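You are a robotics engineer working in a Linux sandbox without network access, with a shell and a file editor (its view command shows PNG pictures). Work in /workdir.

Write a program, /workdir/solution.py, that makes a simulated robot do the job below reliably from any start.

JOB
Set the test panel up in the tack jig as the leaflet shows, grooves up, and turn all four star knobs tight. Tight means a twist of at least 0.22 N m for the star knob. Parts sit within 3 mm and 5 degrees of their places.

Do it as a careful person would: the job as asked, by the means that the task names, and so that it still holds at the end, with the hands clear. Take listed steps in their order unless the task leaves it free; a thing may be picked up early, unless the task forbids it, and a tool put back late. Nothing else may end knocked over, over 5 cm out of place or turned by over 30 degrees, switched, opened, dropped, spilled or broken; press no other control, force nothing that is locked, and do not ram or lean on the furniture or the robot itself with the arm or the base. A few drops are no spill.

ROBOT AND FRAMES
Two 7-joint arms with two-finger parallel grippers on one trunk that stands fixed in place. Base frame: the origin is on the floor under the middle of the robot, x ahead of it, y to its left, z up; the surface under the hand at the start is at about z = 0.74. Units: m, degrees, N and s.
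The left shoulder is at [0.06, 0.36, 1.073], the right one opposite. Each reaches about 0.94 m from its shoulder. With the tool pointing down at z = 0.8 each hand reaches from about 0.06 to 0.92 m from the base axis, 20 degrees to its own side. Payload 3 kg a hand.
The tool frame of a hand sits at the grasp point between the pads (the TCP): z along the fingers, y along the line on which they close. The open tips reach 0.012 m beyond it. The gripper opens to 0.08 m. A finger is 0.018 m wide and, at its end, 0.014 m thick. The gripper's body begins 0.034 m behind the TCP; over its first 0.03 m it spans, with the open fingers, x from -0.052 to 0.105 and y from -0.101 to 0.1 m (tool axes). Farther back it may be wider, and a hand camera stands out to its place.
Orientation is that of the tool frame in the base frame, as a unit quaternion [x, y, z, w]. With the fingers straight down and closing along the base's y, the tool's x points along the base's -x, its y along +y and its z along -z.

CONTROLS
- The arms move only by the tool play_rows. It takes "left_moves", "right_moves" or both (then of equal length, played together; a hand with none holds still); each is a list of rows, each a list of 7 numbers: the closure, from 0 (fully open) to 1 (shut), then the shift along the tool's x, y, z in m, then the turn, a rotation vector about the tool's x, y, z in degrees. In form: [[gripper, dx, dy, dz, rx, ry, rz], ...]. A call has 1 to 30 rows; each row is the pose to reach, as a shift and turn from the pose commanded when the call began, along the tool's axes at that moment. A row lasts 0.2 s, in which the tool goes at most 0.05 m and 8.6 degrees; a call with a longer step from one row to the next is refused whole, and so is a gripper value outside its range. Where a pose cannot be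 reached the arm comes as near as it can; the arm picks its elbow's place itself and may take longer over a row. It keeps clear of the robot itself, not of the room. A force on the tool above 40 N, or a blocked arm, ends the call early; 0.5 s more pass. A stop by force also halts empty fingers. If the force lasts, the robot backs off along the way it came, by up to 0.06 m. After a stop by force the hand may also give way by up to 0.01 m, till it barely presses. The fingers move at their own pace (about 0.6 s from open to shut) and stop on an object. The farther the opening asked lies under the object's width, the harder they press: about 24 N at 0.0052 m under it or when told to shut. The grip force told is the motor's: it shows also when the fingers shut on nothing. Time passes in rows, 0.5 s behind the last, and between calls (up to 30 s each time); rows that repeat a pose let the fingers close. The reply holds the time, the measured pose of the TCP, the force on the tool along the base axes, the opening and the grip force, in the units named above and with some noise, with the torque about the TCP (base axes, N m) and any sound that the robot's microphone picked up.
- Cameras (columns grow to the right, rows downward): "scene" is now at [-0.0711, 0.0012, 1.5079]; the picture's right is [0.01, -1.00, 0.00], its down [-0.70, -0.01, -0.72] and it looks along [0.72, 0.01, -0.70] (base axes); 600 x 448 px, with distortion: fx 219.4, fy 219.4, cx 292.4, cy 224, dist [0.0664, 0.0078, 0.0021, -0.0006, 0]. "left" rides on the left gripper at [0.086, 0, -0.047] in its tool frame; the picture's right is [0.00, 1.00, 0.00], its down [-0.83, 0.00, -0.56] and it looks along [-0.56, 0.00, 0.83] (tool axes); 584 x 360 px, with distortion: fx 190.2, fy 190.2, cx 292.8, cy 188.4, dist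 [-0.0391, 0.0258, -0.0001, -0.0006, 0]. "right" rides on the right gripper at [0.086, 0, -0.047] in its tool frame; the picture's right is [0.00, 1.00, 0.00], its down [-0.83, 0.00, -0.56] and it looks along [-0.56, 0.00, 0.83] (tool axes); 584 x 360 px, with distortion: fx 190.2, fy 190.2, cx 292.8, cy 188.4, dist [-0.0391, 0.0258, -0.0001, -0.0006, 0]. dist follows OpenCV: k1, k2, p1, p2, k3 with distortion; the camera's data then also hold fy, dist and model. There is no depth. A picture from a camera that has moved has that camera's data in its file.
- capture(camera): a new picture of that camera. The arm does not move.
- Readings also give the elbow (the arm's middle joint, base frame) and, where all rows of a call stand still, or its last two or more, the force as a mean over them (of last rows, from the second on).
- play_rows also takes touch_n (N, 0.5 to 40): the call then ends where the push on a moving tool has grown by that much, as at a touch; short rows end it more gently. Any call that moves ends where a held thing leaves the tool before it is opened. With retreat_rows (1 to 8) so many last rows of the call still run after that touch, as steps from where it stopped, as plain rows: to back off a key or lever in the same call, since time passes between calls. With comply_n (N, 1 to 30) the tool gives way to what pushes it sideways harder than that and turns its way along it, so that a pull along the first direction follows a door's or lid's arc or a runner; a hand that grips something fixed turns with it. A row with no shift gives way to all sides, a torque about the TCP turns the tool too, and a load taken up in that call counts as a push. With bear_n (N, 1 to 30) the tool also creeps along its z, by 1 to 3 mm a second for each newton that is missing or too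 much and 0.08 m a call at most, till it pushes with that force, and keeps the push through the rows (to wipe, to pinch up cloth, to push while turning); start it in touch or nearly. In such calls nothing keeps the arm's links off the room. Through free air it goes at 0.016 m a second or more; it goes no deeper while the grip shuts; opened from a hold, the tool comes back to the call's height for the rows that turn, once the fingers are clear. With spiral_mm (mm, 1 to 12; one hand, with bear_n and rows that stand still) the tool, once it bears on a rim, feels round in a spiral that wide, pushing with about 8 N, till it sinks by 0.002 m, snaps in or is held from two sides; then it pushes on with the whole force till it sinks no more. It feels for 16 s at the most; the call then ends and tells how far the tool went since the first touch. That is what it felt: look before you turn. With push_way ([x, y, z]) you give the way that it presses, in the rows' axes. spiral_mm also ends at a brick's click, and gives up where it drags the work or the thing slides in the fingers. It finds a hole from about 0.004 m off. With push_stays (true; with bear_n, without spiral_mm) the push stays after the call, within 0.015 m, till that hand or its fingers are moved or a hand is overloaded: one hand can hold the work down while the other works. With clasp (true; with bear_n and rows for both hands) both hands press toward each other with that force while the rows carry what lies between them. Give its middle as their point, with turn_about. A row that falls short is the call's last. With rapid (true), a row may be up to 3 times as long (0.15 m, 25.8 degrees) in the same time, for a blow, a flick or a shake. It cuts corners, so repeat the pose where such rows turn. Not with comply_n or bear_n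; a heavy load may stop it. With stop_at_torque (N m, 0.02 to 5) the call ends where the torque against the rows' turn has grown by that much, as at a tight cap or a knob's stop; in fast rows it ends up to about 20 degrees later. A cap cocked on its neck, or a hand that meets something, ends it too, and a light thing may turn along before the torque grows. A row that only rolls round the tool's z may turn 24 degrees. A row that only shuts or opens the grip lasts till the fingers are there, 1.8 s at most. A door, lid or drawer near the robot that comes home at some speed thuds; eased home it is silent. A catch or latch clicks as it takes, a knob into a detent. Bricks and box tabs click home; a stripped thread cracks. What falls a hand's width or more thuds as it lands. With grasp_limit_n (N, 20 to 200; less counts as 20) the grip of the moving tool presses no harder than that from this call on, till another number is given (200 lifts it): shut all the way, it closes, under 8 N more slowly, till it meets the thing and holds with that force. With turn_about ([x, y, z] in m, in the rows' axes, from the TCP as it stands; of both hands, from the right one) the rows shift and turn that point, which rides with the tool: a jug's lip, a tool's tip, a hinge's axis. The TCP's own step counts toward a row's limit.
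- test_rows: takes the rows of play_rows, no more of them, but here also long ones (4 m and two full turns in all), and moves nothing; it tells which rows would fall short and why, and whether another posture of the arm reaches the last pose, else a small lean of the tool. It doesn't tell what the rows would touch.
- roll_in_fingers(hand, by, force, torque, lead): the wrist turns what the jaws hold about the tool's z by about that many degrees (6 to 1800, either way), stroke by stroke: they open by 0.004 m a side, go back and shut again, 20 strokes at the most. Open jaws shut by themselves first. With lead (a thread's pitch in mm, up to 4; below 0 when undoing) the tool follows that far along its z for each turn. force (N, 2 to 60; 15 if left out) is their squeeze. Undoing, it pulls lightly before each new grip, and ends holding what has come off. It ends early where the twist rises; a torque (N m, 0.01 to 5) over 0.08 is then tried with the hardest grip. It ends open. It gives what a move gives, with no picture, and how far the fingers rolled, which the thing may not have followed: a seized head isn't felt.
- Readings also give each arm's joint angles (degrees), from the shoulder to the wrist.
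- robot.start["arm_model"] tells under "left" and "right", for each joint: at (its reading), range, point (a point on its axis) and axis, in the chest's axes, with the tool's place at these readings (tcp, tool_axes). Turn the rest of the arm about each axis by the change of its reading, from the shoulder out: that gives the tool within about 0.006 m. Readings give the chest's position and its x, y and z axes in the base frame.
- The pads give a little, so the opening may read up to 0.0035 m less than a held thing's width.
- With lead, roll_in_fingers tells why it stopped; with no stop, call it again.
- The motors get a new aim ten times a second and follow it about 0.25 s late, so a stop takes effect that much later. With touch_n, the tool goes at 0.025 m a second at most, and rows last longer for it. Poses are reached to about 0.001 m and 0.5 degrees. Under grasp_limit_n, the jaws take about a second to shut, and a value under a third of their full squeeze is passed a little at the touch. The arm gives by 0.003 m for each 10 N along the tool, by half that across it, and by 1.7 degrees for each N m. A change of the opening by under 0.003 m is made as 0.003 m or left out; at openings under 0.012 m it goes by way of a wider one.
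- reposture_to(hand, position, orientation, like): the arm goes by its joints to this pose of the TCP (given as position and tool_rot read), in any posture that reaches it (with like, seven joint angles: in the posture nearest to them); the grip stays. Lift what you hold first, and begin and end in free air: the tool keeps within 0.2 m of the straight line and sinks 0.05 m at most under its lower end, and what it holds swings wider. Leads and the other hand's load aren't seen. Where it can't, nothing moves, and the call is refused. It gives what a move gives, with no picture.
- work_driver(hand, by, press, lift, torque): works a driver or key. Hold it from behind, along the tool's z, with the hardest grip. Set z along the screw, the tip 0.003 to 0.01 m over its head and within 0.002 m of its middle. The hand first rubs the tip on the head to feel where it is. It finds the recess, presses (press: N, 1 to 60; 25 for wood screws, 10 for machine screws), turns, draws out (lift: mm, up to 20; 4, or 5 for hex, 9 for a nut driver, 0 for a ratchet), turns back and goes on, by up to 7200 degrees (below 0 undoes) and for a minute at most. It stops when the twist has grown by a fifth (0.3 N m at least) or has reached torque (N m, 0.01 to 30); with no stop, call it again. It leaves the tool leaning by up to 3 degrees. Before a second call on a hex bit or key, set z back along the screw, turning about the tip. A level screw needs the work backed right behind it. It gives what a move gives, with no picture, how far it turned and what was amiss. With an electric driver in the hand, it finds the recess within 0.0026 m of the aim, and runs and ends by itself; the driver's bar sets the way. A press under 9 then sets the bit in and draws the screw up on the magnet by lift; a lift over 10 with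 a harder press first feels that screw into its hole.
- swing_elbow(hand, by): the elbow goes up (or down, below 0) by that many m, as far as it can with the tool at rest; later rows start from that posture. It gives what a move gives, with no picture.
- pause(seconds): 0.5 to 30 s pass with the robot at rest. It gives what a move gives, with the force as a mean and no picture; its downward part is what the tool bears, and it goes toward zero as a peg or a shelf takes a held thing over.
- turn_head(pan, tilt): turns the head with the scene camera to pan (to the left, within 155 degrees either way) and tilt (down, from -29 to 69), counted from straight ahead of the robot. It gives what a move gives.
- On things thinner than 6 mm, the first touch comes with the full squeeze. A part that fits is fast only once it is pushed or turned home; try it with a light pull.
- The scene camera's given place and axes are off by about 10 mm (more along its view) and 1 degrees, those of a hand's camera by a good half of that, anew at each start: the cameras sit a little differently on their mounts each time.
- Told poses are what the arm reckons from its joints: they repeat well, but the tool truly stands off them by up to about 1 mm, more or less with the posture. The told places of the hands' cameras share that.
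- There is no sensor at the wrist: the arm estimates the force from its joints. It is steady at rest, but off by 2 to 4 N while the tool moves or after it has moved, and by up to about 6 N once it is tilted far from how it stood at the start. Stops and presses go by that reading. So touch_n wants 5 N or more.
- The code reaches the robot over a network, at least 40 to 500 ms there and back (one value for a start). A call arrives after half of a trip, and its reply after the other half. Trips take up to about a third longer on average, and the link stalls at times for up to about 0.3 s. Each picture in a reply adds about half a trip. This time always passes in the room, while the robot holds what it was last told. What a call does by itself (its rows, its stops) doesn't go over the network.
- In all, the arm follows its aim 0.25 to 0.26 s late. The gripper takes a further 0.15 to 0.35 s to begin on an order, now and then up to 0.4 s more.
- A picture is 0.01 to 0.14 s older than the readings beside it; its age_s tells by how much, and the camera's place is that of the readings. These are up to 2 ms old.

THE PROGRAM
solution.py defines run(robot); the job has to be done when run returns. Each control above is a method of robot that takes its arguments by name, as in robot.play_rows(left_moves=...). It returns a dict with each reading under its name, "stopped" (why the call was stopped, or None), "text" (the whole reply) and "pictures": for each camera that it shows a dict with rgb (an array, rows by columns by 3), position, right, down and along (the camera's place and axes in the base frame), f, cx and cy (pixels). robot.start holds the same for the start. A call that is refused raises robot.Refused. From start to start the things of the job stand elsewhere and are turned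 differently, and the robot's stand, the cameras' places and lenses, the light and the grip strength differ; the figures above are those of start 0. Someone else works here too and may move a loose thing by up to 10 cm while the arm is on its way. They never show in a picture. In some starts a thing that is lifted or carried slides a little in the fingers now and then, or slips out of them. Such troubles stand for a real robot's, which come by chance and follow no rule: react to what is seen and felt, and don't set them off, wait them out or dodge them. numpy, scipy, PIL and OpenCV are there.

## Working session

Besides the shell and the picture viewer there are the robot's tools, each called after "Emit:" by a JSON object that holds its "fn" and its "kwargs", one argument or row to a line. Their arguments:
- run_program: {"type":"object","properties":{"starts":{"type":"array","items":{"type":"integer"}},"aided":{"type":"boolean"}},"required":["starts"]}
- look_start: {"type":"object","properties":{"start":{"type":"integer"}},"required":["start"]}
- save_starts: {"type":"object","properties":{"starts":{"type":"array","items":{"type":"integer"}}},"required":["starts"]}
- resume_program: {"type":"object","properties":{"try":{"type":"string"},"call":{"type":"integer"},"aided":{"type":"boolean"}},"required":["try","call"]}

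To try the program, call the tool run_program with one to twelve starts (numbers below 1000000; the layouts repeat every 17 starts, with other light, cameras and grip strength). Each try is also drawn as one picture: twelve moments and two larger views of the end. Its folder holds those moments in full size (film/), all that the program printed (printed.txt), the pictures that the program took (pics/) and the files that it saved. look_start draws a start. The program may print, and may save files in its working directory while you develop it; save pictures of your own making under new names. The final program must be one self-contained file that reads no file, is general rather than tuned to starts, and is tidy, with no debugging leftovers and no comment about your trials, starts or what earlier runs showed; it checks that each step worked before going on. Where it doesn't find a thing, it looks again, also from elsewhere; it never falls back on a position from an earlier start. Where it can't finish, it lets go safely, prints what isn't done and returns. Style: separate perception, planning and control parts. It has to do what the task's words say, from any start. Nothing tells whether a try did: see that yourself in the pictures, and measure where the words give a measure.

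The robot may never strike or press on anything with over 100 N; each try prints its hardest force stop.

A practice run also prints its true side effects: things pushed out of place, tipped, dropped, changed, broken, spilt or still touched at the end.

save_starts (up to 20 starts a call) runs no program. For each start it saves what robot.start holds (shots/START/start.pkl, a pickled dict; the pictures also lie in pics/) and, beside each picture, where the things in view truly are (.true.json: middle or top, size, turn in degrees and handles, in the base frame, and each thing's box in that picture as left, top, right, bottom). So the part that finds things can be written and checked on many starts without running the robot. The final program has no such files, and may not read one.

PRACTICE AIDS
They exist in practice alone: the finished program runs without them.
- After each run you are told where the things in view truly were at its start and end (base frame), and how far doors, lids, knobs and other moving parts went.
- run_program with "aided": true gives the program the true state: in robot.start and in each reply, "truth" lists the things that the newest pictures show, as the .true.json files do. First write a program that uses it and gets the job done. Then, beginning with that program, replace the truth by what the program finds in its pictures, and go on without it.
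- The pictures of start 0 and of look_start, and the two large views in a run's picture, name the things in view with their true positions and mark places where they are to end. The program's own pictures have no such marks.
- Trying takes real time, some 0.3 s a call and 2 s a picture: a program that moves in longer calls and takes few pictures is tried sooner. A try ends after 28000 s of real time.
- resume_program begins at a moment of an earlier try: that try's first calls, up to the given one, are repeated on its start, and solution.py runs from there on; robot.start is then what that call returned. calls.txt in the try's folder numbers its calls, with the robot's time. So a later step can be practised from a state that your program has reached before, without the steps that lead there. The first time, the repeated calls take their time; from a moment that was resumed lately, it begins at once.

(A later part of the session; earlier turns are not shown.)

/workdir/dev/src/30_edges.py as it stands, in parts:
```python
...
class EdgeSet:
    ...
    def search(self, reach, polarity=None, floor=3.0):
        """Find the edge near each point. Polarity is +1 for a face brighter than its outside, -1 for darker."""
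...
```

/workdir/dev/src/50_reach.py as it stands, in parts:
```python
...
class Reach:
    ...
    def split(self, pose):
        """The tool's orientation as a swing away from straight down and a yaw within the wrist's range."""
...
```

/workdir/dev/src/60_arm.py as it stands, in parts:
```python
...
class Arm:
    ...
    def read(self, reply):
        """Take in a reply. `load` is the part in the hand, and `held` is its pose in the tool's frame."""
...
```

```bash
cd /workdir/runs; python - <<'EOF'
import glob,re,ast
import numpy as np
rows=[]
for f in sorted(glob.glob('03[0-9]_*/notes.txt')):
    L=open(f).read().split('\n')
    for i,l in enumerate(L):
        if 'FIT the' in l and 'knob' in l:
            blk=[]
            for m in L[i+1:]:
                if 'FIT ' in m or 'MOVE' in m or 'sits' in m: break
                blk.append(m)
                if 'SETBACK' in m: break
            lows=[b for b in blk if ' lower ' in b]; rolls=[b for b in blk if ' roll ' in b]
            if lows and rolls:
                z=ast.literal_eval(re.search(r'lower (\[.*?\])',lows[-1]).group(1))
                F=re.search(r'\] \[(.*?)\]',lows[-1].split('lower')[1]).group(1)
                rows.append((np.hypot(*z[:2]),f[:12],' '.join(l.split()[3:5]),l.split()[7],z,F,len(lows),rolls[0].split('roll')[1][:70]))
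rows.sort(key=lambda r:-r[0])
for r in rows[:25]: print(*r[1:])
print(np.percentile([r[0] for r in rows],[25,50,75,90,95]),len(rows))
import collections
print(collections.Counter(re.sub(r'\[.*','',r[-1]) for r in rows).most_common(30))
EOF
grep -n -A8 "^\[458\]" 037_start62/trace.txt | cut -c1-300
```

```text
037_start62/ far left left [-0.5, -2.3, -1.1]  0.2 -1.4  2.1 2  1060  [0.3, -0.3, -3.5]
038_start73/ near left right [1.0, 2.1, -1.8]  1.1  1.2 -0.8 1  1030  [-1.1, -1.7, -3.7]
037_start69/ far left left [1.6, -1.6, -1.2]  4.2 -3.1 -1.6 1  1060  [-0.5, 1.5, -4.5]
037_start62/ near left left [-0.4, -2.2, -0.9] -0.4 -4.  -0.7 1  170 the grip shut on nothing [-0.2, 4.4, 0.9]
037_start64/ far left left [0.8, -2.0, -0.1]  8.8 -4.3 -1.  1  1060  [-1.0, 1.8, -2.7]
032_start53/ near right left [1.2, -1.4, -0.4]  1.2 -2.7  3.1 1  1080  [-1.1, 1.6, -1.3]
037_start66/ far left left [0.6, -1.7, -0.9]  3.5 -1.5  2.1 1  1060  [-0.8, 1.7, -5.2]
030_start48/ far left left [1.0, -1.4, -1.1] 10.3 -4.9 -2.4 1  1060  [-1.1, 2.0, -2.8]
030_start47/ far left left [0.8, -1.5, -0.8]  4.2 -2.8 -1.2 1  1060  [0.0, 0.7, -2.7]
038_start74/ near left left [0.0, -1.6, 0.0]  1.9 -1.1  0.9 1  1070  [0.2, 0.0, -1.5]
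035_start61/ far right right [1.5, 0.2, -2.1] 1.3 0.1 0.6 1  990  [0.0, 2.2, -3.2]
039_start94/ far left left [0.2, -1.5, 0.9]  2.2 -2.8  0.5 1  1008 it turns too hard, or the strokes slip,  [-2.0, 1.5, 8.4]
038_start76/ far left left [-0.1, -1.5, -0.8]  1.7 -3.   1.2 1  1060  [0.3, -0.1, -4.3]
032_start55/ far right right [1.4, 0.5, -0.3]  0.8 -0.9 -1.4 1  980  [-0.2, 0.6, -3.5]
039_start92/ near left left [0.7, -1.2, -0.1] -1.4 -0.4 -1.1 1  1070  [-0.9, 1.1, 1.5]
038_start78/ near left right [0.8, 1.1, -0.7]  4.8 -0.1  0.1 1  1030  [-0.6, -1.7, -0.3]
037_start71/ far left left [0.9, -1.0, -0.8]  2.9 -3.7  0.8 1  1060  [-1.0, 2.7, -3.6]
038_start78/ near right right [0.9, 1.0, -0.8]  0.6 -0.1  1.5 1  1050  [-0.7, 0.1, -2.3]
038_start78/ far right right [1.3, 0.2, -0.6] 5.6 0.8 0.7 1  980  [0.1, 2.2, -3.5]
039_start90/ far left left [0.9, -0.9, -0.2] 0.2 0.  0.9 1  1060  [-0.3, 1.1, -0.9]
038_start75/ near left left [0.6, -1.1, -0.3] -0.2 -0.1  1.1 1  1070  [-0.5, 0.8, 0.7]
039_start91/ near left left [0.3, -1.2, -0.7]  3.5 -0.6  0.1 1  1080  [-0.5, 0.7, 3.2]
038_start83/ near right right [0.2, 1.2, -1.1] 1.6 1.  0.2 1  1050  [-0.3, -0.7, -1.6]
039_start87/ far left left [-0.2, -1.2, -0.5]  0.8 -2.3  1.3 1  1060  [-0.2, 0.6, -4.1]
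038_start74/ far left left [0.5, -1.1, -0.2]  2.3 -1.   1.5 1  1060  [0.5, 0.7, -4.8]
[0.50742646 0.72801099 1.0198039  1.34235563 1.645     ] 172
[(' 980  ', 41), (' 1050  ', 40), (' 1060  ', 39), (' 1030  ', 34), (' 1080  ', 7), (' 1070  ', 4), (' 1000  ', 2), (' 170 the grip shut on nothing ', 1), (' 990  ', 1), (' 1008 it turns too hard, or the strokes slip,  ', 1), (' 150 the grip shut on nothing ', 1), (' 60 the grip shut on nothing ', 1)]
339:[458] t=1200.8 play_rows left n=2 {} p=[693.9, 151.6, 862.4] F=[1.1, 1.5, 2.0] T=[-0.19, 0.3, 0.0] open=0.0339 grip=43.4 j=[11, 36, 8, 100, -6, 45, -38] stop=None []
340-[459] t=1202.4 play_rows left n=6 {'touch_n': 7} p=[693.7, 149.8, 856.8] F=[-0.4, -4.0, -0.7] T=[-0.09, -0.15, 0.08] open=0.0339 grip=43.1 j=[11, 36, 8, 100, -6, 44, -38] stop=stopped in row 6 (left hand): the force on the tool changed by as much as was asked; the commanded pose now lies on the 
341-[460] t=1227.3 roll_in_fingers left n=0 {'hand': 'left', 'by': 1800.0, 'force': 15, 'torque': 0.35, 'lead': 1.25} p=[693.5, 154.2, 857.7] F=[0.5, -1.0, 3.3] T=[0.1, 0.15, 0.05] open=0.0 grip=11.8 j=[12, 36, 7, 100, -6, 44, -29] stop=the grip shut on nothing ['heard: thud']
342-[461] t=1228.2 play_rows left n=2 {} p=[693.5, 154.2, 857.6] F=[0.4, -1.0, 3.3] T=[0.11, 0.15, 0.05] open=0.0 grip=12.1 j=[12, 36, 7, 100, -6, 44, -29] stop=None []
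343-[462] t=1229.6 play_rows left n=2 {} p=[693.5, 154.2, 857.7] F=[0.4, -1.0, 3.3] T=[0.1, 0.16, 0.04] open=0.0498 grip=0.1 j=[12, 36, 7, 100, -6, 44, -29] stop=None []
344-[463] t=1231.6 play_rows left n=7 {} p=[693.9, 153.8, 917.8] F=[1.0, 0.4, 0.5] T=[-0.04, 0.21, 0.02] open=0.0498 grip=0.1 j=[11, 30, 8, 99, -5, 51, -29] stop=None []
345-[464] t=1233.1 play_rows left n=5 {} p=[692.9, 154.0, 957.9] F=[1.3, 0.1, 2.5] T=[-0.03, 0.28, 0.01] open=0.0498 grip=0.1 j=[11, 27, 8, 98, -4, 55, -29] stop=None []
346-[465] t=1238.1 play_rows left n=20 {} p=[694.4, 149.5, 894.2] F=[-0.8, 1.6, 0.4] T=[-0.29, 0.06, 0.06] open=0.0798 grip=0.0 j=[26, 33, -8, 99, 6, 49, 66] stop=None []
347-[467] t=1242.2 play_rows left n=17 {} p=[694.1, 149.9, 894.2] F=[-2.2, 0.1, 1.5] T=[0.04, -0.19, 0.04] open=0.0798 grip=0.1 j=[14, 29, 4, 108, -4, 33, 2] stop=None []
```

```bash
cd /workdir/dev; ls; wc -l src/*; cat ed.py; diff -r src old/src_040
```

```text
base.py
build.py
cal.pkl
cal0.py
doc.py
ed.py
exp.txt
final.py
fitjig.py
fr.py
geo.py
hdr.py
jig0.pkl
ld.py
lib.py
mont.py
nq.sh
nv.sh
odd.sh
old
rl.py
src
t_bk.py
t_bk2.py
t_c1.py
t_c2.py
t_cal.py
t_cal2.py
t_cal3.py
t_cal4.py
t_col.py
t_d0.py
t_d1.py
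t_d2.py
t_dbg.py
t_drop.py
t_f1.py
t_f2.py
t_f3.py
t_find.py
t_free.py
t_g1.py
t_g2.py
t_g3.py
t_g4.py
t_h0.py
t_h1.py
t_h2.py
t_h3.py
t_h4.py
t_h5.py
t_h6.py
t_h7.py
t_h8.py
t_hid.py
t_id.py
t_ins.py
t_k1.py
t_k2.py
t_k3.py
t_k9.py
t_kn.py
t_kn2.py
t_leaf.py
t_low.py
t_m.py
t_map.py
t_mask.py
t_mc.py
t_mc2.py
t_p10.py
t_p2.py
t_p3.py
t_p4.py
t_p5.py
t_p6.py
t_p7.py
t_p8.py
t_p9.py
t_perch.py
t_pin.py
t_plan.py
t_r1.py
t_r2.py
t_r3.py
t_r4.py
t_roll.py
t_s1.py
t_short.py
t_sit.py
t_slot.py
t_st.py
t_tmp.py
t_tr.py
t_v.py
tidy1.py
tv.sh
wrap.py
x_collect.py
x_dev.py
x_exp.py
x_stress.py
   255 src/10_geometry.py
   150 src/20_models.py
   199 src/30_edges.py
   281 src/40_finding.py
   305 src/45_search.py
    70 src/47_held.py
   101 src/50_reach.py
   274 src/52_plan.py
   409 src/54_bench.py
   200 src/60_arm.py
   184 src/65_scout.py
   391 src/70_work.py
  2819 total
import glob
files={f:open(f).read() for f in glob.glob('/workdir/dev/src/*.py')}
def R(old,new):
    hits=[f for f,s in files.items() if old in s]
    assert len(hits)==1 and files[hits[0]].count(old)==1,(old,hits)
    files[hits[0]]=files[hits[0]].replace(old,new)
def W():
    for f,s in files.items(): open(f,'w').write(s)
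diff -r src/40_finding.py old/src_040/40_finding.py
193,194c193,194
< def is_in_sight(thing, views, others, least=0.6):
<     """Whether at least two pictures show this share of the thing's top from close by."""
---
> def is_in_sight(thing, views, others):
>     """Whether at least two pictures show most of the thing's top from close by."""
198c198
<     return sum(share > least for share in shares) >= 2
---
>     return sum(share > 0.6 for share in shares) >= 2
diff -r src/45_search.py old/src_040/45_search.py
296,301c296,297
<     """A part that plainly sits at or on one of these places in the jig, or None.
< 
<     Only a plank can sit level some way off its place, and a sill plank may be half hidden by its clamp bar.
<     """
<     least = 0.4 if kind is SILL else 0.6
<     places = [place for place in places if is_in_sight(Thing(kind, place), views, others, least)]
---
>     """A part that plainly sits at or on one of these places in the jig, or None. Only a plank may be some way off."""
>     places = [place for place in places if is_in_sight(Thing(kind, place), views, others)]
diff -r src/65_scout.py old/src_040/65_scout.py
113,114c113
<         """Check the fitted parts round this spot of the jig, once whatever might lie on them has been found."""
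<         self.search()
---
>         """Check the fitted parts round this spot of the jig."""
```

```bash
cd /workdir/dev; cat src/70_work.py
```

```text
# ======================================================================
# Control: handling the parts
# ======================================================================

PITCH = 0.00125
PROOF_TWIST = 0.5
SEATED = 0.0012
MOST_SLIDE = 0.0085
LEEWAY = {TAB: 0.0025, BACKING: 0.0025, KNOB: 0.0015}
NUDGES = mm((0, 0, 0), (0, 1.3, 0), (0, -1.3, 0), (1.3, 0, 0), (-1.3, 0, 0), (0, 2.6, 0), (0, -2.6, 0))


class Handler:
    """Carries out planned moves. Each raises a Setback where a check fails, with the hand empty and clear."""

    def __init__(self, crew, scout):
        self.crew, self.scout, self.bench = crew, scout, scout.bench

    def carry_out(self, move):
        arm = self.crew.use(move.side)
        try:
            if isinstance(move, Drag):
                self.drag(arm, move)
            elif move.slot:
                self.fit(arm, move)
            else:
                self.take(arm, move)
                self.set_down(arm, move.leave, move.slack)
        except Setback:
            self.bench.doubt(move.thing)
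            if arm.load:
                self.put_aside(arm, move)
                if move.slot:
                    self.scout.inspect(move.slot.place.p)
            else:
                arm.rise(0.04)
            raise

    def put_aside(self, arm, move):
        """Get rid of the load safely: on a free spot, else where it was taken, else on what lies under it."""
        for stand in self.bench.lay_by(move):
            with suppress(Setback):
                if arm.load:
                    self.set_down(arm, stand)
        with suppress(Setback):
            if arm.load:
                arm.lay_down(self.bench.table_z)
        arm.rise(0.02)

    def take(self, arm, move):
        """Grip the part, see that it is between the pads as planned, and lift it."""
        thing, bench = move.thing, self.bench
        thing.pose = thing.pose if move.slack else move.take.part
        arm.intend_opening(move.take.opening)
        self.scout.sight(arm, thing, move.take.tool.raised(HOVER))
        tool = move.take.tool if move.slack else thing.pose @ move.grip.tool
        try:
            arm.move(tool.raised(0.04), rest=0)
            is_down = arm.move(tool, step=0.01, touch_n=12) or arm.move(tool, step=0.003, touch_n=12)
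            if not is_down and np.linalg.norm(arm.pose.p - tool.p) > move.slack:
                raise Setback(f"the fingers didn't get down beside the {thing.kind.name}")
            arm.set_opening(0.0)
            narrowest, widest = move.grip.width - 0.005 - move.slack, move.grip.width + 0.003 + move.slack
            if not max(narrowest, 0.007) < arm.opening < widest:
                raise Setback(f"the grip missed the {thing.kind.name}")
            planned = move.grip.tool.inv()
            held = Pose((arm.pose.inv() @ tool @ planned).p * (1, 0, 1) + planned.p * (0, 1, 0), planned.R)
            thing.pose = arm.pose @ held
            if thing.kind.is_long and not thing.sure and not end_shows(thing, arm.look(), bench.bodies(thing)):
                raise Setback(f"the {thing.kind.name} isn't between the pads as it should be")
        except Setback:
            arm.reach.failed.append(tool)
            arm.let_go(move.take.opening)
            raise
        arm.load, arm.held, thing.sure = thing, held, False
        arm.move(arm.aim.raised(0.02), step=0.01, rest=0)

    def look_at_load(self, arm):
        """Take a picture and correct the load's pose in the hand by it."""
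        view = arm.look()
        note_held(arm.held)
        arm.held = find_held(arm.load.kind, arm.held, view, self.bench.things(arm.load), self.bench.table_z)
        note(' held', D(arm.held @ HELD[0].inv()), truth_near(arm.load.kind, view.tool @ arm.held), 'open', arm.opening)
        return view

    def set_down(self, arm, stand, slack=0.0):
        """Put the load on the table. Unless it is surely left upright, it has to be looked for again."""
        thing, hover = arm.load, 0.022 if stand.part.p[2] > self.bench.table_z + 0.001 else 0.012
        self.crew.travel(arm, (stand.part @ arm.held.inv()).raised(hover + slack))
        self.look_at_load(arm)
        tool = stand.part @ arm.held.inv()
        short = arm.lower(tool, beyond=0.016)
        if short > 0.002:
            short = arm.lower(tool, 12)
        if short > 0.005 and thing.kind is PIN:
            arm.press([arm.aim] * 3, 8, spiral_mm=3)
        note('  set down', M(short))
        pose = Pose((*thing.pose.p[:2], stand.part.p[2]), stand.part.R)
        arm.let_go(stand.opening)
        thing.pose = pose
        if short > 0.003 or slack or not thing.is_upright:
            self.bench.doubt(thing)

    def drag(self, arm, move):
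        """Slide a part along under the finger tips, or roll it over; then it has to be looked for again."""
        thing = move.thing
        arm.intend_opening(move.press.width)
        self.scout.sight(arm, thing, (thing.pose @ move.press.tool).raised(0.05))
        tool = thing.pose @ move.press.tool
        arm.move(tool.raised(0.008), rest=0)
        short = arm.lower(tool, beyond=0.006)
        if short > 0.002:
            short = arm.lower(tool, 12, beyond=0.006)
        if abs(short) > 0.004:
            raise Setback(f"the finger tips didn't meet the top of the {thing.kind.name}")
        way = [arm.aim] * 3
        for shift in move.shifts:
            way += arm.reach.between(way[-1], way[0].shifted(shift), 0.01)
        arm.press(way + way[-1:], move.force)
        thing.pose, thing.sure = thing.pose.shifted((arm.pose.p - tool.p) * (1, 1, 0)), False
        arm.rise(0.05, rest=2)
        if not thing.is_upright:
            self.bench.doubt(thing)
            return
        seen = refit(thing.kind, thing.pose, [arm.look()], self.bench.bodies(thing))
        note(' dragged', round(seen.score, 2), D(thing.pose.inv() @ seen.pose))
        if seen.score < 0.3:
            raise Setback(f"the {thing.kind.name} didn't come along")
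        thing.pose = seen.pose

    def fit(self, arm, move):
        """Take a part, bring it into its slot, let go and see that it sits there."""
        slot, bench = move.slot, self.bench
        self.take(arm, move)
        self.insert(arm, move)
        as_planned = arm.pose.p[2] - move.leave.tool.p[2] < LEAST_SLIDE
        if slot.kind is KNOB:
            self.start_thread(arm)
        arm.let_go(move.leave.opening)
        bench.forget(move.thing)
        move.thing.pose = (bench.jig.pose @ slot.place).raised(0.001 * (slot.kind is KNOB))
        bench.fitted[slot] = move.thing
        self.scout.confirm(arm, slot, as_planned and slot.kind is not BACKING)

    def insert(self, arm, move):
        """Bring the load over its slot and let it down, a little to one side or another if it doesn't go in.

        A sill plank comes down outside its place and is then slid against the middle plank.
        """
        slot, jig = move.slot, self.scout.jig_for[arm.side]
        place = self.bench.jig.pose.inv() @ move.leave.part
        early = place.p[2] - slot.place.p[2]
        depth = slot.entry - early
        over = (jig @ place @ arm.held.inv()).raised(depth + 0.012)
        if slot.kind is PIN:
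            over = over.shifted(jig.R @ (np.sign(place.p[0]) * 0.004, 0, 0))
            self.crew.travel(arm, over.raised(0.04))
            arm.move(over, step=0.01, rest=2, touch_n=15)
        else:
            self.crew.travel(arm, over)
        nudge = np.zeros(3)
        for attempt, usual_nudge in enumerate(NUDGES):
            tool, high_end = self.line_up(arm, move, place)
            nudge = nudge - mm(0, high_end, 0) if attempt and high_end else usual_nudge
            spot = tool.shifted(jig.R @ nudge)
            arm.move(spot.raised(depth + 0.003), step=0.005)
            short = self.seat(arm, spot, move, early)
            if short < LEEWAY.get(slot.kind, 0.003):
                break
            clear = max(depth + 0.004 - short * (not slot.kind.is_long), 0.003)
            arm.move(arm.pose.raised(clear), step=0.005, rest=2, free=False)
            if slot.kind is KNOB and attempt % 3 == 0:
                self.feel_slide(arm, spot.raised(depth))
        else:
            arm.reach.failed.append(tool)
            raise Setback(f"{slot} doesn't go in")
        if slot.kind is SILL:
            home = tool.shifted(jig.R @ (nudge * (0, 1, 0) - slot.place.R @ SILL_ASIDE))
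            arm.move(arm.aim.raised(0.0015), Pose((*home.p[:2], arm.aim.p[2] + 0.001), home.R), step=0.001, free=False)
            arm.lower(home)
            note('  slide', M(arm.pose.p - home.p), arm.force)

    def line_up(self, arm, move, place):
        """From a picture: the tool's pose that brings the load to its place, and which end has swung up, or 0."""
        bench, kind, jig = self.bench, move.slot.kind, self.scout.jig_for[arm.side]
        view = self.look_at_load(arm)
        load = view.tool @ arm.held
        jig = fit_jig(jig, view, bench.bodies(move.thing)[1:] + [(kind.model, load)])
        tool, swing = jig @ place @ arm.held.inv(), arm.held.angle_to(move.grip.tool.inv())
        hindered = swing > 2.5 and not (
            arm.reach.allows(tool) and bench.obstacles(move.thing).clearance(tool, move.leave.opening) > 0)
        if abs(arm.opening - move.grip.width + 0.001) > 0.0045 or swing > 12 or hindered:
            raise Setback(f"the {kind.name} has shifted in the fingers")
        lengthwise = jig.R.T @ load.R[:, 1]
        return tool, np.sign(lengthwise[1] * lengthwise[2]) * (abs(lengthwise[2]) > 0.04)

    def feel_slide(self, arm, on_tip):
        """Find how far the knob has slid down in the fingers, by setting the rim of its hub on the stud's tip."""
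        height, on_tip = arm.aim.p[2] - on_tip.p[2], on_tip.shifted(on_tip.R[:, 1] * 0.005)
        arm.move(on_tip.raised(height + 0.002), step=0.005)
        slide = arm.lower(on_tip, beyond=0.007)
        note('  felt', M(slide))
        arm.held = arm.held.shifted(-UP @ on_tip.R * slide)
        arm.move(arm.pose.raised(0.005), step=0.005, rest=2, free=False)

    def seat(self, arm, tool, move, early):
        """Let the load down, push if it stops short, and then feel round for the way in; gives how far short it ends.

        A tab or knob that hangs low in the fingers has to be gripped anew, as it would tip over.
        """
        kind = move.slot.kind
        beyond = 0.002 if kind is PIN and early > 0.001 else 0.004
        short = arm.lower(tool, 7, beyond)
        note('  lower', M(arm.pose.p - tool.p), arm.force)
        if (kind is KNOB or kind is TAB and short > SEATED) and arm.pose.p[2] - move.leave.tool.p[2] > MOST_SLIDE:
            raise Setback(f"the {kind.name} has slid down in the fingers")
        if short > SEATED and kind is not KNOB:
            short = arm.lower(tool, 14, beyond)
            note('  firm', M(arm.pose.p - tool.p), arm.force)
        if short > SEATED and kind in (BACKING, TAB, PIN, CLAMP) and early < 0.001:
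            arm.press([arm.aim] * 3, 8, spiral_mm=3)
            short = arm.pose.p[2] - tool.p[2]
            note('  spiral', M(arm.pose.p - tool.p), arm.force, arm.stopped[28:60])
        return short

    def start_thread(self, arm):
        """Screw the knob that is held on its stud's tip most of the way down, and try it with a light pull."""
        start, arm.load = arm.pose, None
        for _ in range(3):
            self.spin(arm, 1800)
            arm.set_opening(0.0)
            if arm.opening < 0.025:
                arm.let_go(0.05)
                raise Setback("the star knob came off its stud")
            low = arm.aim
            arm.move(low.raised(0.006), step=0.002, touch_n=10, free=False)
            rise = arm.pose.p[2] - low.p[2]
            note('  pull', M(rise), arm.force, arm.opening)
            if rise < 0.004:
                arm.move(low, step=0.002, free=False)
                return
            arm.lower(low, 10, 0.0)
            arm.set_opening(0.046)
            arm.move(Pose(start.p, arm.aim.R))

    def spin(self, arm, degrees):
        """Screw the knob between the fingers down by so many degrees, or till it comes up tight."""
        start, rolled = arm.pose, 0.0
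        for _ in range(6):
            rolled += arm.roll(degrees - rolled, torque=0.35, lead=PITCH / MM)
            note('  roll', round(rolled), arm.stopped[:40], M(arm.pose.p - start.p))
            if "nothing" in arm.stopped:
                return
            tight = "torque asked" in arm.stopped
            arm.move(Pose(start.p - UP * PITCH * rolled / 360, arm.aim.R))
            if tight or degrees - rolled < 20:
                return

    def twist(self, arm, axis):
        """Shut the fingers on the knob, turn it a little further about its stud and give the twist that it bears."""
        idle = arm.torque[2]
        arm.set_opening(0.0)
        for _ in range(16):
            arm.play([arm.aim.turned(UP, -0.8, axis)] * 2, free=False)
            if arm.torque[2] - idle > PROOF_TWIST:
                break
        note('   twist', round(arm.torque[2] - idle, 2), arm.opening)
        return arm.torque[2] - idle

    def tighten(self, slot):
        """Turn a knob that is on its stud till it bears the proof twist; tells whether it did so from the first."""
        bench, knob = self.bench, self.bench.fitted[slot]
        side, stand = bench.knob_stand(slot)
        if stand is None:
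            raise Setback(f"no hand gets at {slot}")
        arm, jig = self.crew.use(side), self.scout.jig_for[side]
        tool, axis = jig @ bench.jig.pose.inv() @ stand.tool, jig(slot.place.p)
        for attempt in range(5):
            arm.intend_opening(stand.opening)
            view = self.crew.picture_from(arm, tool.raised(0.04))
            seen = best_fit((KNOB,), jig @ slot.place, [view], bench.bodies(knob))
            note('tighten', slot, side, round(seen.score, 2), truth_near(KNOB, seen.pose))
            on_lobes = tool.turned(UP, wrap(seen.pose.yaw - stand.part.yaw, 60), axis)
            reached = arm.move(on_lobes, step=0.01, rest=2, touch_n=15)
            twist = self.twist(arm, axis) if reached else 0.0
            there, arm.aim = arm.opening > 0.025, arm.pose
            arm.set_opening(stand.opening)
            if reached and there and twist < PROOF_TWIST:
                self.spin(arm, 1080)
            arm.let_go(stand.opening)
            if not there:
                bench.doubt(knob)
                raise Setback(f"{slot} isn't on its stud")
            if twist >= PROOF_TWIST:
                knob.pose = bench.jig.pose @ slot.place
                return attempt == 0
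        raise Setback(f"{slot} doesn't come up tight")


# ======================================================================
# Control: the job
# ======================================================================

MOVES_PER_SLOT = 16


class Job:
    """Works through the leaflet, planning each move from what the bench holds at that moment."""

    def __init__(self, robot):
        self.crew = Crew(robot)
        self.scout = Scout(self.crew)
        self.tight = set()

    def do(self):
        self.scout.get_bearings()
        self.finish()

    def finish(self):
        """Fill the slots, tighten the knobs and look the whole over, as often as that finds something amiss."""
        bench, handler = self.scout.bench, Handler(self.crew, self.scout)
        for _ in range(4):
            self.fill_slots(bench, handler)
            try:
                self.tighten_knobs(bench, handler)
            except Setback as setback:
                print(f"Setback: {setback}")
                note('SETBACK', setback)
                continue
            for end in SIGNS:
                self.scout.inspect((0, end * 0.07, 0))
            if not bench.open_slots():
                return

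    def fill_slots(self, bench, handler):
        tries = Counter()
        self.scout.search()
        while bench.open_slots():
            slot = bench.open_slots()[0]
            tries[slot] += 1
            if tries[slot] > MOVES_PER_SLOT:
                raise Setback(f"{slot} couldn't be fitted")
            move = bench.next_move(slot)
            note(describe(self, slot, move))
            try:
                if move:
                    handler.carry_out(move)
                else:
                    self.look_again(bench, slot, tries)
            except Setback as setback:
                print(f"Setback: {setback}")
                note('SETBACK', setback)
            self.scout.search()
            self.tight.clear()

    def look_again(self, bench, slot, tries):
        """With no move in sight for a slot, have the parts for it looked for afresh."""
        tries[slot] += MOVES_PER_SLOT // 3
        things = [thing for thing in bench.loose if thing.kind is slot.kind or bench.is_astray(thing)]
        for thing in things:
            bench.doubt(thing)
        if not any(thing.kind is slot.kind for thing in things):
            bench.missing.append(Thing(slot.kind, bench.jig.pose))

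    def tighten_knobs(self, bench, handler):
        """Go round the knobs till all are found tight, as turning one may ease its fellow."""
        slots = [slot for slot in bench.slots if slot.kind is KNOB]
        for _ in range(4):
            for slot in slots:
                if slot not in self.tight:
                    if not handler.tighten(slot):
                        self.tight -= {other for other in slots if other.place.p[0] == slot.place.p[0]}
                    self.tight.add(slot)
            slots.reverse()

    def left_undone(self):
        bench = self.scout.bench
        slots = bench.slots if bench else leaflet()
        return ([f"{slot} isn't fitted" for slot in slots if not bench or slot not in bench.fitted]
                + [f"{slot} isn't tight" for slot in slots if slot.kind is KNOB and slot not in self.tight])


def run(robot):
    job = Job(robot)
    try:
        job.do()
    except Exception as error:
        print(f"Giving up: {error}")
    job.crew.stand_down()
    undone = job.left_undone()
    print("Not done: " + "; ".join(undone) if undone else "The panel is set up and all four knobs are tight.")
```

```bash
cd /workdir/dev; cat src/65_scout.py src/60_arm.py
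```

```text
# ======================================================================
# Control: looking for things
# ======================================================================

PARTS = {BACKING: 2, TAB: 4, MIDDLE: 1, SILL: 2, PIN: 4, CLAMP: 2, KNOB: 4, RACK: 1}


class Scout:
    """Moves the hands' cameras about and keeps the bench up to date with what they show."""

    def __init__(self, crew):
        self.crew = crew
        self.bench = None
        self.jig_for = {}

    def get_bearings(self):
        """Find the jig, fit each hand's camera to it, and find the parts. `jig_for` is the jig as each arm has it."""
        views, rough = [], None
        for x, y, height, lean in ((0.62, 0.27, 0.28, -15), (0.70, 0.20, 0.24, -5), (0.60, 0.36, 0.32, -20)):
            for arm in self.crew.arms.values():
                arm.move(hand_pose((x, arm.reach.sign * y, NOMINAL_TABLE_Z + height), 0, lean), rest=2)
                views.append(arm.look() if arm.camera else arm.first_look(NOMINAL_TABLE_Z))
            rough = find_jig(views, NOMINAL_TABLE_Z)
            if rough:
                break
        else:
            raise Setback("the jig wasn't found")
        for side in self.crew.arms:
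            arm = self.crew.use(side)
            rough = self.jig_for[side] = self.measure_jig(arm, rough)
            poses = [hand_pose((x, arm.reach.sign * y, rough.p[2] + 0.17), arm.reach.sign * yaw, lean)
                     for x, y, yaw, lean in ((0.78, 0.36, -90, -5), (0.80, 0.30, 0, 0), (0.64, 0.30, 0, -15))]
            views += self.crew.pictures_from(arm, poses)
        jig = self.jig_for["left"].toward(self.jig_for["right"], 0.5)
        top = TopView(views, (0.45, -0.62), (1.05, 0.62))
        reaches = {side: arm.reach for side, arm in self.crew.arms.items()}
        bench = self.bench = self.crew.bench = Bench(reaches, jig, top.table_outline(jig.p[2] - PLATE_THICKNESS))
        bench.loose = find_parts(top, bench.table_z, PARTS, [bench.jig])
        for kind, count in PARTS.items():
            found = [thing for thing in bench.loose if thing.kind is kind]
            bench.missing += [Thing(kind, found[0].pose if found else jig) for _ in range(count - len(found))]

    def measure_jig(self, arm, rough):
        """Pictures of the jig from several sides, and from more if those don't agree."""
        first = ((-30, 0, 130, 0, 0), (-70, 0, 125, 0, 20), (-20, 30, 135, -90, 0), (-40, 50, 140, -180, 0))
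        more = ((-40, 0, 160, -135, 0), (-40, 20, 160, -45, 5), (-30, 30, 150, 45, 0))
        sign, views = arm.reach.sign, []
        for stands in (first, more):
            poses = [hand_pose(rough.p + mm(x, sign * y, z), sign * yaw, lean) for x, y, z, yaw, lean in stands]
            views += self.crew.pictures_from(arm, poses)
            jig = calibrate(views, rough) if len(views) > 2 else None
            if jig:
                return jig
        raise Setback(f"the {arm.side} camera's pictures of the jig don't agree")

    def look_round(self, point, side=None):
        """Pictures of a place from several sides, beginning at the side that the hand is nearest to."""
        arm = self.crew.use(side or self.bench.nearest_side(point))
        arm.intend_opening(MAX_OPENING)
        poses = self.bench.viewpoints(arm.side, point)
        if poses and arm.reach.turning(arm.aim, poses[0]) > arm.reach.turning(arm.aim, poses[-1]):
            poses.reverse()
        return self.crew.pictures_from(arm, poses)

    def sight(self, arm, thing, tool):
        """Look at a loose part from just above before it is touched; it is a setback if it or a neighbour has moved."""
        bench, view = self.bench, self.crew.picture_from(arm, tool)
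        gone = [other for other in bench.loose if not other.sure and is_gone(other, view, bench.bodies(other))]
        if thing.is_upright:
            seen = refit(thing.kind, thing.pose, [view], bench.bodies(thing))
            note(' sight', round(seen.score, 2), D(thing.pose.inv() @ seen.pose), truth_near(thing.kind, seen.pose))
            pose = Pose(seen.pose.p, thing.pose.R) if thing.kind is PIN else seen.pose
            if seen.score > 0.3 and thing.distance_to(pose) < 0.005:
                thing.pose, gone = pose, [other for other in gone if other is not thing]
            elif not thing.sure:
                gone.append(thing)
        for other in gone:
            bench.doubt(other)
        if gone:
            raise Setback(f"the {gone[-1].kind.name} isn't where it was")

    def sits_right(self, slot, views):
        """Whether these pictures, all from one hand, show the slot's part in its place."""
        thing = self.bench.fitted[slot]
        side = next(side for side, arm in self.crew.arms.items() if arm.camera is views[0].camera)
        expected = self.jig_for[side] @ self.bench.jig.pose.inv() @ thing.pose
        others = self.bench.bodies(thing)
        if slot.kind is KNOB:
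            seen = best_fit((KNOB,), expected, views, others)
        else:
            seen = fit_upright(slot.kind, expected, views, others, by_colour=False)
        off = expected.inv() @ seen.pose
        note(' sits', slot, len(views), round(seen.score, 2), D(off), truth_near(slot.kind, Pose.flat(.755, .05, .76) @ slot.place))
        least_score, most_off = (0.4, 0.0027) if len(views) > 1 else (0.45 if slot.kind is PIN else 0.55, 0.0023)
        in_place = np.linalg.norm(off.p) < most_off and (slot.kind in (PIN, KNOB) or abs(off.yaw) < 5)
        return seen.score > least_score and in_place and not perched(slot.kind, expected, views, others)

    def confirm(self, arm, slot, one_look_may_do):
        """See that a part just let go sits in its slot: from here if that leaves no doubt, else from all round."""
        if not (one_look_may_do and self.sits_right(slot, [arm.look()])):
            views = self.look_round(self.bench.jig.pose(slot.place.p), arm.side)
            if not (views and self.sits_right(slot, views)):
                raise Setback(f"{slot} doesn't sit right")

    def review_fitted(self, views):
        """Check the fitted parts that these pictures show well; one that doesn't sit right is booked as missing."""
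        bench = self.bench
        for slot, thing in list(bench.fitted.items()):
            if not thing.sure and is_in_sight(thing, views, bench.bodies(thing)) and not self.sits_right(slot, views):
                bench.doubt(thing)

    def inspect(self, spot):
        """Check the fitted parts round this spot of the jig, once whatever might lie on them has been found."""
        self.search()
        self.review_fitted(self.look_round(self.bench.jig.pose(spot)))

    def review_loose(self, views):
        """Bring the loose things that these pictures show well up to date; one that has gone is booked as missing."""
        bench = self.bench
        for thing in list(bench.loose):
            others = bench.bodies(thing)
            if sum(is_gone(thing, view, others) for view in views) >= 2:
                bench.doubt(thing)
            elif thing.is_upright and not thing.sure and is_in_sight(thing, views, others):
                seen = refit(thing.kind, thing.pose, views, others)
                note('  review', thing.kind.name, round(seen.score, 2), D(thing.pose.inv() @ seen.pose))
                if seen.score > 0.3:
                    thing.pose = seen.pose
                else:
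                    bench.doubt(thing)

    def search(self):
        """Look for the missing things where they last were, then all over the table; those not found are given up.

        The fitted parts in the pictures are checked last, since a thing that is still missing may lie on them.
        """
        bench, visited, unchecked = self.bench, [], []
        while bench.missing:
            places = [thing.centre for thing in bench.missing]
            places += sorted(bench.search_places(), key=lambda place: np.linalg.norm(place - places[0]))
            places = [place for place in places if all(np.linalg.norm((place - other)[:2]) > 0.05 for other in visited)]
            if not places:
                print("Not found:", ", ".join(thing.kind.name for thing in bench.missing))
                bench.missing = []
                return
            visited.append(places[0])
            unchecked.append((self.look_round(places[0]), places[0]))
            self.pick_out_all(*unchecked[-1])
            while unchecked and not bench.missing:
                views, place = unchecked.pop()
                self.review_fitted(views)
                if bench.missing:
                    self.pick_out_all(views, place)

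    def pick_out_all(self, views, place):
        """Book the missing things that lie about this place, each after a look from close by."""
        bench = self.bench
        self.review_loose(views)
        for lost in sorted(bench.missing, key=lambda thing: -thing.kind.model.radius):
            found = self.pick_out(lost, views, place, 0.2)
            if found.score > 0.05 and (found.score < 0.2 or np.linalg.norm((found.centre - place)[:2]) > 0.05):
                first, closer = found, self.look_round(found.centre)
                self.review_loose(closer)
                found = self.pick_out(first, closer, first.centre, 0.04)
                found.score += 0.04 * (found.distance_to(first.pose) < 0.004)
            if found.score > 0.14:
                found.sure = True
                bench.forget(lost)
                bench.enter(found)

    def pick_out(self, lost, views, place, radius):
        """The likeliest such thing that the pictures show within this radius of the place, at a slot or anywhere."""
        bench, kind, area = self.bench, lost.kind, self.bench.area(place, radius)
        if not (views and len(area)):
            return Thing(kind, lost.pose)
        slots = [bench.jig.pose @ slot.place for slot in bench.open_slots() if slot.kind is kind]
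        slots = [pose for pose in slots if np.linalg.norm((pose.p - place)[:2]) < radius]
        found = find_seated(kind, views, bench.bodies(), slots)
        if not found:
            hints = [lost.pose, *slots] if np.linalg.norm(lost.centre - place) < 0.2 else slots
            found = identify(kind, views, bench.things(), bench.table_z, area, hints)
            found.score *= bench.covers(found.centre)
        note(' search' if radius > 0.1 else '  closer', kind.name, M(place), 'at', M(found.centre), round(found.pose.tilt), round(found.score, 2), truth_near(found.kind, found.pose))
        return found
# ======================================================================
# Control: the arms
# ======================================================================

NOMINAL_TABLE_Z = 0.74


class Setback(Exception):
    """A step didn't work out and has to be planned anew."""


class Arm:
    """Plays tool paths, given as poses in the base frame, and keeps the latest readings."""

    def __init__(self, robot, side):
        self.robot, self.side, self.reach = robot, side, Reach(robot.start, side)
        self.camera = None
        self.load, self.held = None, None
        self.read(robot.start)
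        self.aim = self.pose
        self.closure = 1 - min(self.opening / MAX_OPENING, 1.0)
        self.easy_posture = robot.start[side + "_joint angles"]

    def read(self, reply):
        """Take in a reply. `load` is the part in the hand, and `held` is its pose in the tool's frame."""
        self.pose = reading_pose(reply, self.side)
        self.torque = np.array(reply[self.side + "_torque"], float)
        self.opening = float(reply[self.side + "_opening"])
        self.is_wound_up = np.abs(reply[self.side + "_joint angles"][:3]).max() > 75
        self.stopped = reply.get("stopped") or ""
        if self.load:
            self.load.pose = self.pose @ self.held
            if self.opening < 0.006 or "left the tool" in self.stopped:
                name, self.load, self.aim = self.load.kind.name, None, self.pose
                raise Setback(f"the {name} slipped out of the fingers")

    def call(self, control, **arguments):
        try:
            reply = getattr(self.robot, control)(**arguments)
        except self.robot.Refused as refusal:
            raise Setback(f"the {self.side} arm refused a move: {refusal}") from None
        self.read(reply)
        return reply

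    def first_look(self, table_z):
        """A picture at rest, which also tells where the camera is said to sit and what the table top looks like."""
        picture = self.robot.capture(camera=self.side)["pictures"][self.side]
        self.camera = HandCamera(self.pose.inv() @ camera_pose(picture))
        view = View(picture, self.camera, self.opening)
        grid = np.meshgrid(np.arange(0.58, 0.92, 0.01), np.arange(-0.5, 0.5, 0.01), [table_z])
        spots = np.stack(grid, -1).reshape(-1, 3)
        self.camera.table_tone = np.median(view.sample(view.project(spots[view.shows(spots)]), view.tone), axis=0)
        return view

    def look(self):
        picture = self.robot.capture(camera=self.side)["pictures"][self.side]
        return View(picture, self.camera, self.opening)

    def play(self, poses, free=True, **options):
        """Go through the poses, one to a row; tells whether all rows ran. Not free, the tool may be in touch."""
        poses = list(poses)
        while poses:
            count = 1
            while count < min(len(poses), 30) and self.aim.angle_to(poses[count]) < 150:
                count += 1
            steps = [self.aim.inv() @ pose for pose in poses[:count]]
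            rows = [[self.closure, *step.p.tolist(), *Rotation.from_matrix(step.R).as_rotvec(degrees=True).tolist()]
                    for step in steps]
            self.call("play_rows", **{self.side + "_moves": rows}, **options)
            self.aim, poses = poses[count - 1], poses[count:]
            astray = np.linalg.norm(self.aim.p - self.pose.p) > (0.005 if free and not poses else 0.012)
            if self.stopped or astray or self.aim.angle_to(self.pose) > 4:
                self.aim = self.pose
                return False
            if free:
                self.aim = self.aim.toward(self.pose, 0.3)
        return True

    def move(self, *goals, step=0.04, rest=1, **options):
        """Go to each goal in turn along straight lines, and rest at the last."""
        poses, start = [], self.aim
        for goal in goals:
            poses += self.reach.between(start, goal, step)
            start = goal
        return self.play(poses + [start] * rest, **options)

    def rise(self, by, rest=0):
        self.move(self.reach.drawn_in(self.aim.raised(by), self.reach.LEAST_SPARE - 0.002), step=0.02, rest=rest)

    def lower(self, tool, force=7, beyond=0.004):
        """Go down to the tool pose, or a little beyond, till something is touched; gives how far above it that was."""
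        self.move(tool.raised(-beyond), step=0.003, rest=0, touch_n=force, free=False)
        return self.pose.p[2] - tool.p[2]

    def press(self, poses, force, **options):
        """Go through the poses while bearing down with this force."""
        self.play(poses, free=False, bear_n=force, push_way=(-UP @ self.aim.R).tolist(), **options)
        self.aim = self.pose

    def intend_opening(self, opening):
        """Have the fingers go to this opening during the next move."""
        self.closure = float(np.clip(1 - opening / MAX_OPENING, 0, 1))

    def set_opening(self, opening):
        self.intend_opening(opening)
        self.play([self.aim] * 2)

    def let_go(self, opening):
        self.load, self.aim = None, self.pose
        self.set_opening(opening)
        self.rise(0.06, rest=2)

    def lay_down(self, table_z):
        """Lower the load onto whatever lies under it, and let it go."""
        self.lower(self.aim.raised(table_z - self.load.pose(self.load.kind.model.corners)[:, 2].min()))
        self.let_go(self.opening + 0.012)

    def roll(self, degrees, **options):
        """Turn what is between the fingers stroke by stroke; gives the degrees rolled, and ends with them open."""
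        reply = self.call("roll_in_fingers", hand=self.side, by=min(degrees, 1800), force=15, **options)
        self.aim = self.pose
        self.intend_opening(self.opening)
        return abs(reply.get("fingers rolled") or 0.0)

    def unwind(self, pose):
        """Go to a pose in free air by the joints, into a posture like the one at the start."""
        self.call("reposture_to", hand=self.side, position=pose.p.tolist(),
                  orientation=Rotation.from_matrix(pose.R).as_quat().tolist(), like=list(self.easy_posture))
        self.aim = self.pose


class Crew:
    """The two arms over the bench: one works while the other waits aside."""

    def __init__(self, robot):
        self.arms = {side: Arm(robot, side) for side in ("left", "right")}
        self.busy = set(self.arms)
        self.bench = None

    def use(self, side):
        """The arm on this side, with the other one out of its way."""
        for other in self.busy - {side}:
            self.park(self.arms[other])
        self.busy.add(side)
        return self.arms[side]

    @staticmethod
    def waiting_pose(arm):
        return hand_pose((0.64, arm.reach.sign * 0.54, NOMINAL_TABLE_Z + 0.19))

    def park(self, arm):
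        arm.intend_opening(MAX_OPENING)
        self.travel(arm, self.waiting_pose(arm))
        if arm.is_wound_up:
            arm.unwind(self.waiting_pose(arm).raised(0.04))
        self.busy.discard(arm.side)

    def stand_down(self):
        """Leave both hands empty and clear of the bench."""
        for arm in [self.arms[side] for side in sorted(self.busy)]:
            with suppress(Setback):
                if arm.load:
                    arm.lay_down(self.bench.table_z)
            with suppress(Setback):
                self.park(arm)

    def travel(self, arm, goal):
        """Up, over whatever lies in the way, and down to the goal. A load is carried low and gently."""
        for attempt in range(2 if arm.load else 3):
            if attempt == 2:
                arm.rise(max(NOMINAL_TABLE_Z + 0.27 - arm.pose.p[2], 0.01), rest=2)
                arm.unwind(self.waiting_pose(arm).raised(0.04))
            if arm.move(*self.way(arm, goal, 0.02 * (attempt > 0)), goal, step=0.025 if arm.load else 0.04, rest=2):
                return
            note('  SHORT', arm.stopped, M(goal.p - arm.pose.p), round(goal.angle_to(arm.pose)))
        arm.reach.failed.append(goal)
        raise Setback(f"the {arm.side} arm didn't get where it was to go")

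    def way(self, arm, goal, extra):
        """Waypoints that keep the hand and its load clear of all that is known, and higher if a thing is missing."""
        if not self.bench:
            return []
        bench, body = self.bench, gripper_model(round(arm.opening, 2)).cloud[::3]
        if not arm.load:
            return bench.obstacles().route(arm.reach, arm.aim, goal, body, extra + (0.055 if bench.missing else 0.02))
        body = np.vstack([body[body[:, 2] > -0.11], arm.held(arm.load.kind.model.cloud[::2])])
        detours = bench.detours(arm.load.kind, arm.aim.p, goal.p)
        return bench.obstacles(arm.load).route(arm.reach, arm.aim, goal, body, extra + 0.012, detours, bench.peril)

    def picture_from(self, arm, pose):
        self.travel(arm, pose)
        return arm.look()

    def pictures_from(self, arm, poses):
        """Pictures from those of the poses that the arm gets to."""
        views = []
        for pose in poses:
            with suppress(Setback):
                views.append(self.picture_from(arm, pose))
        return views
```

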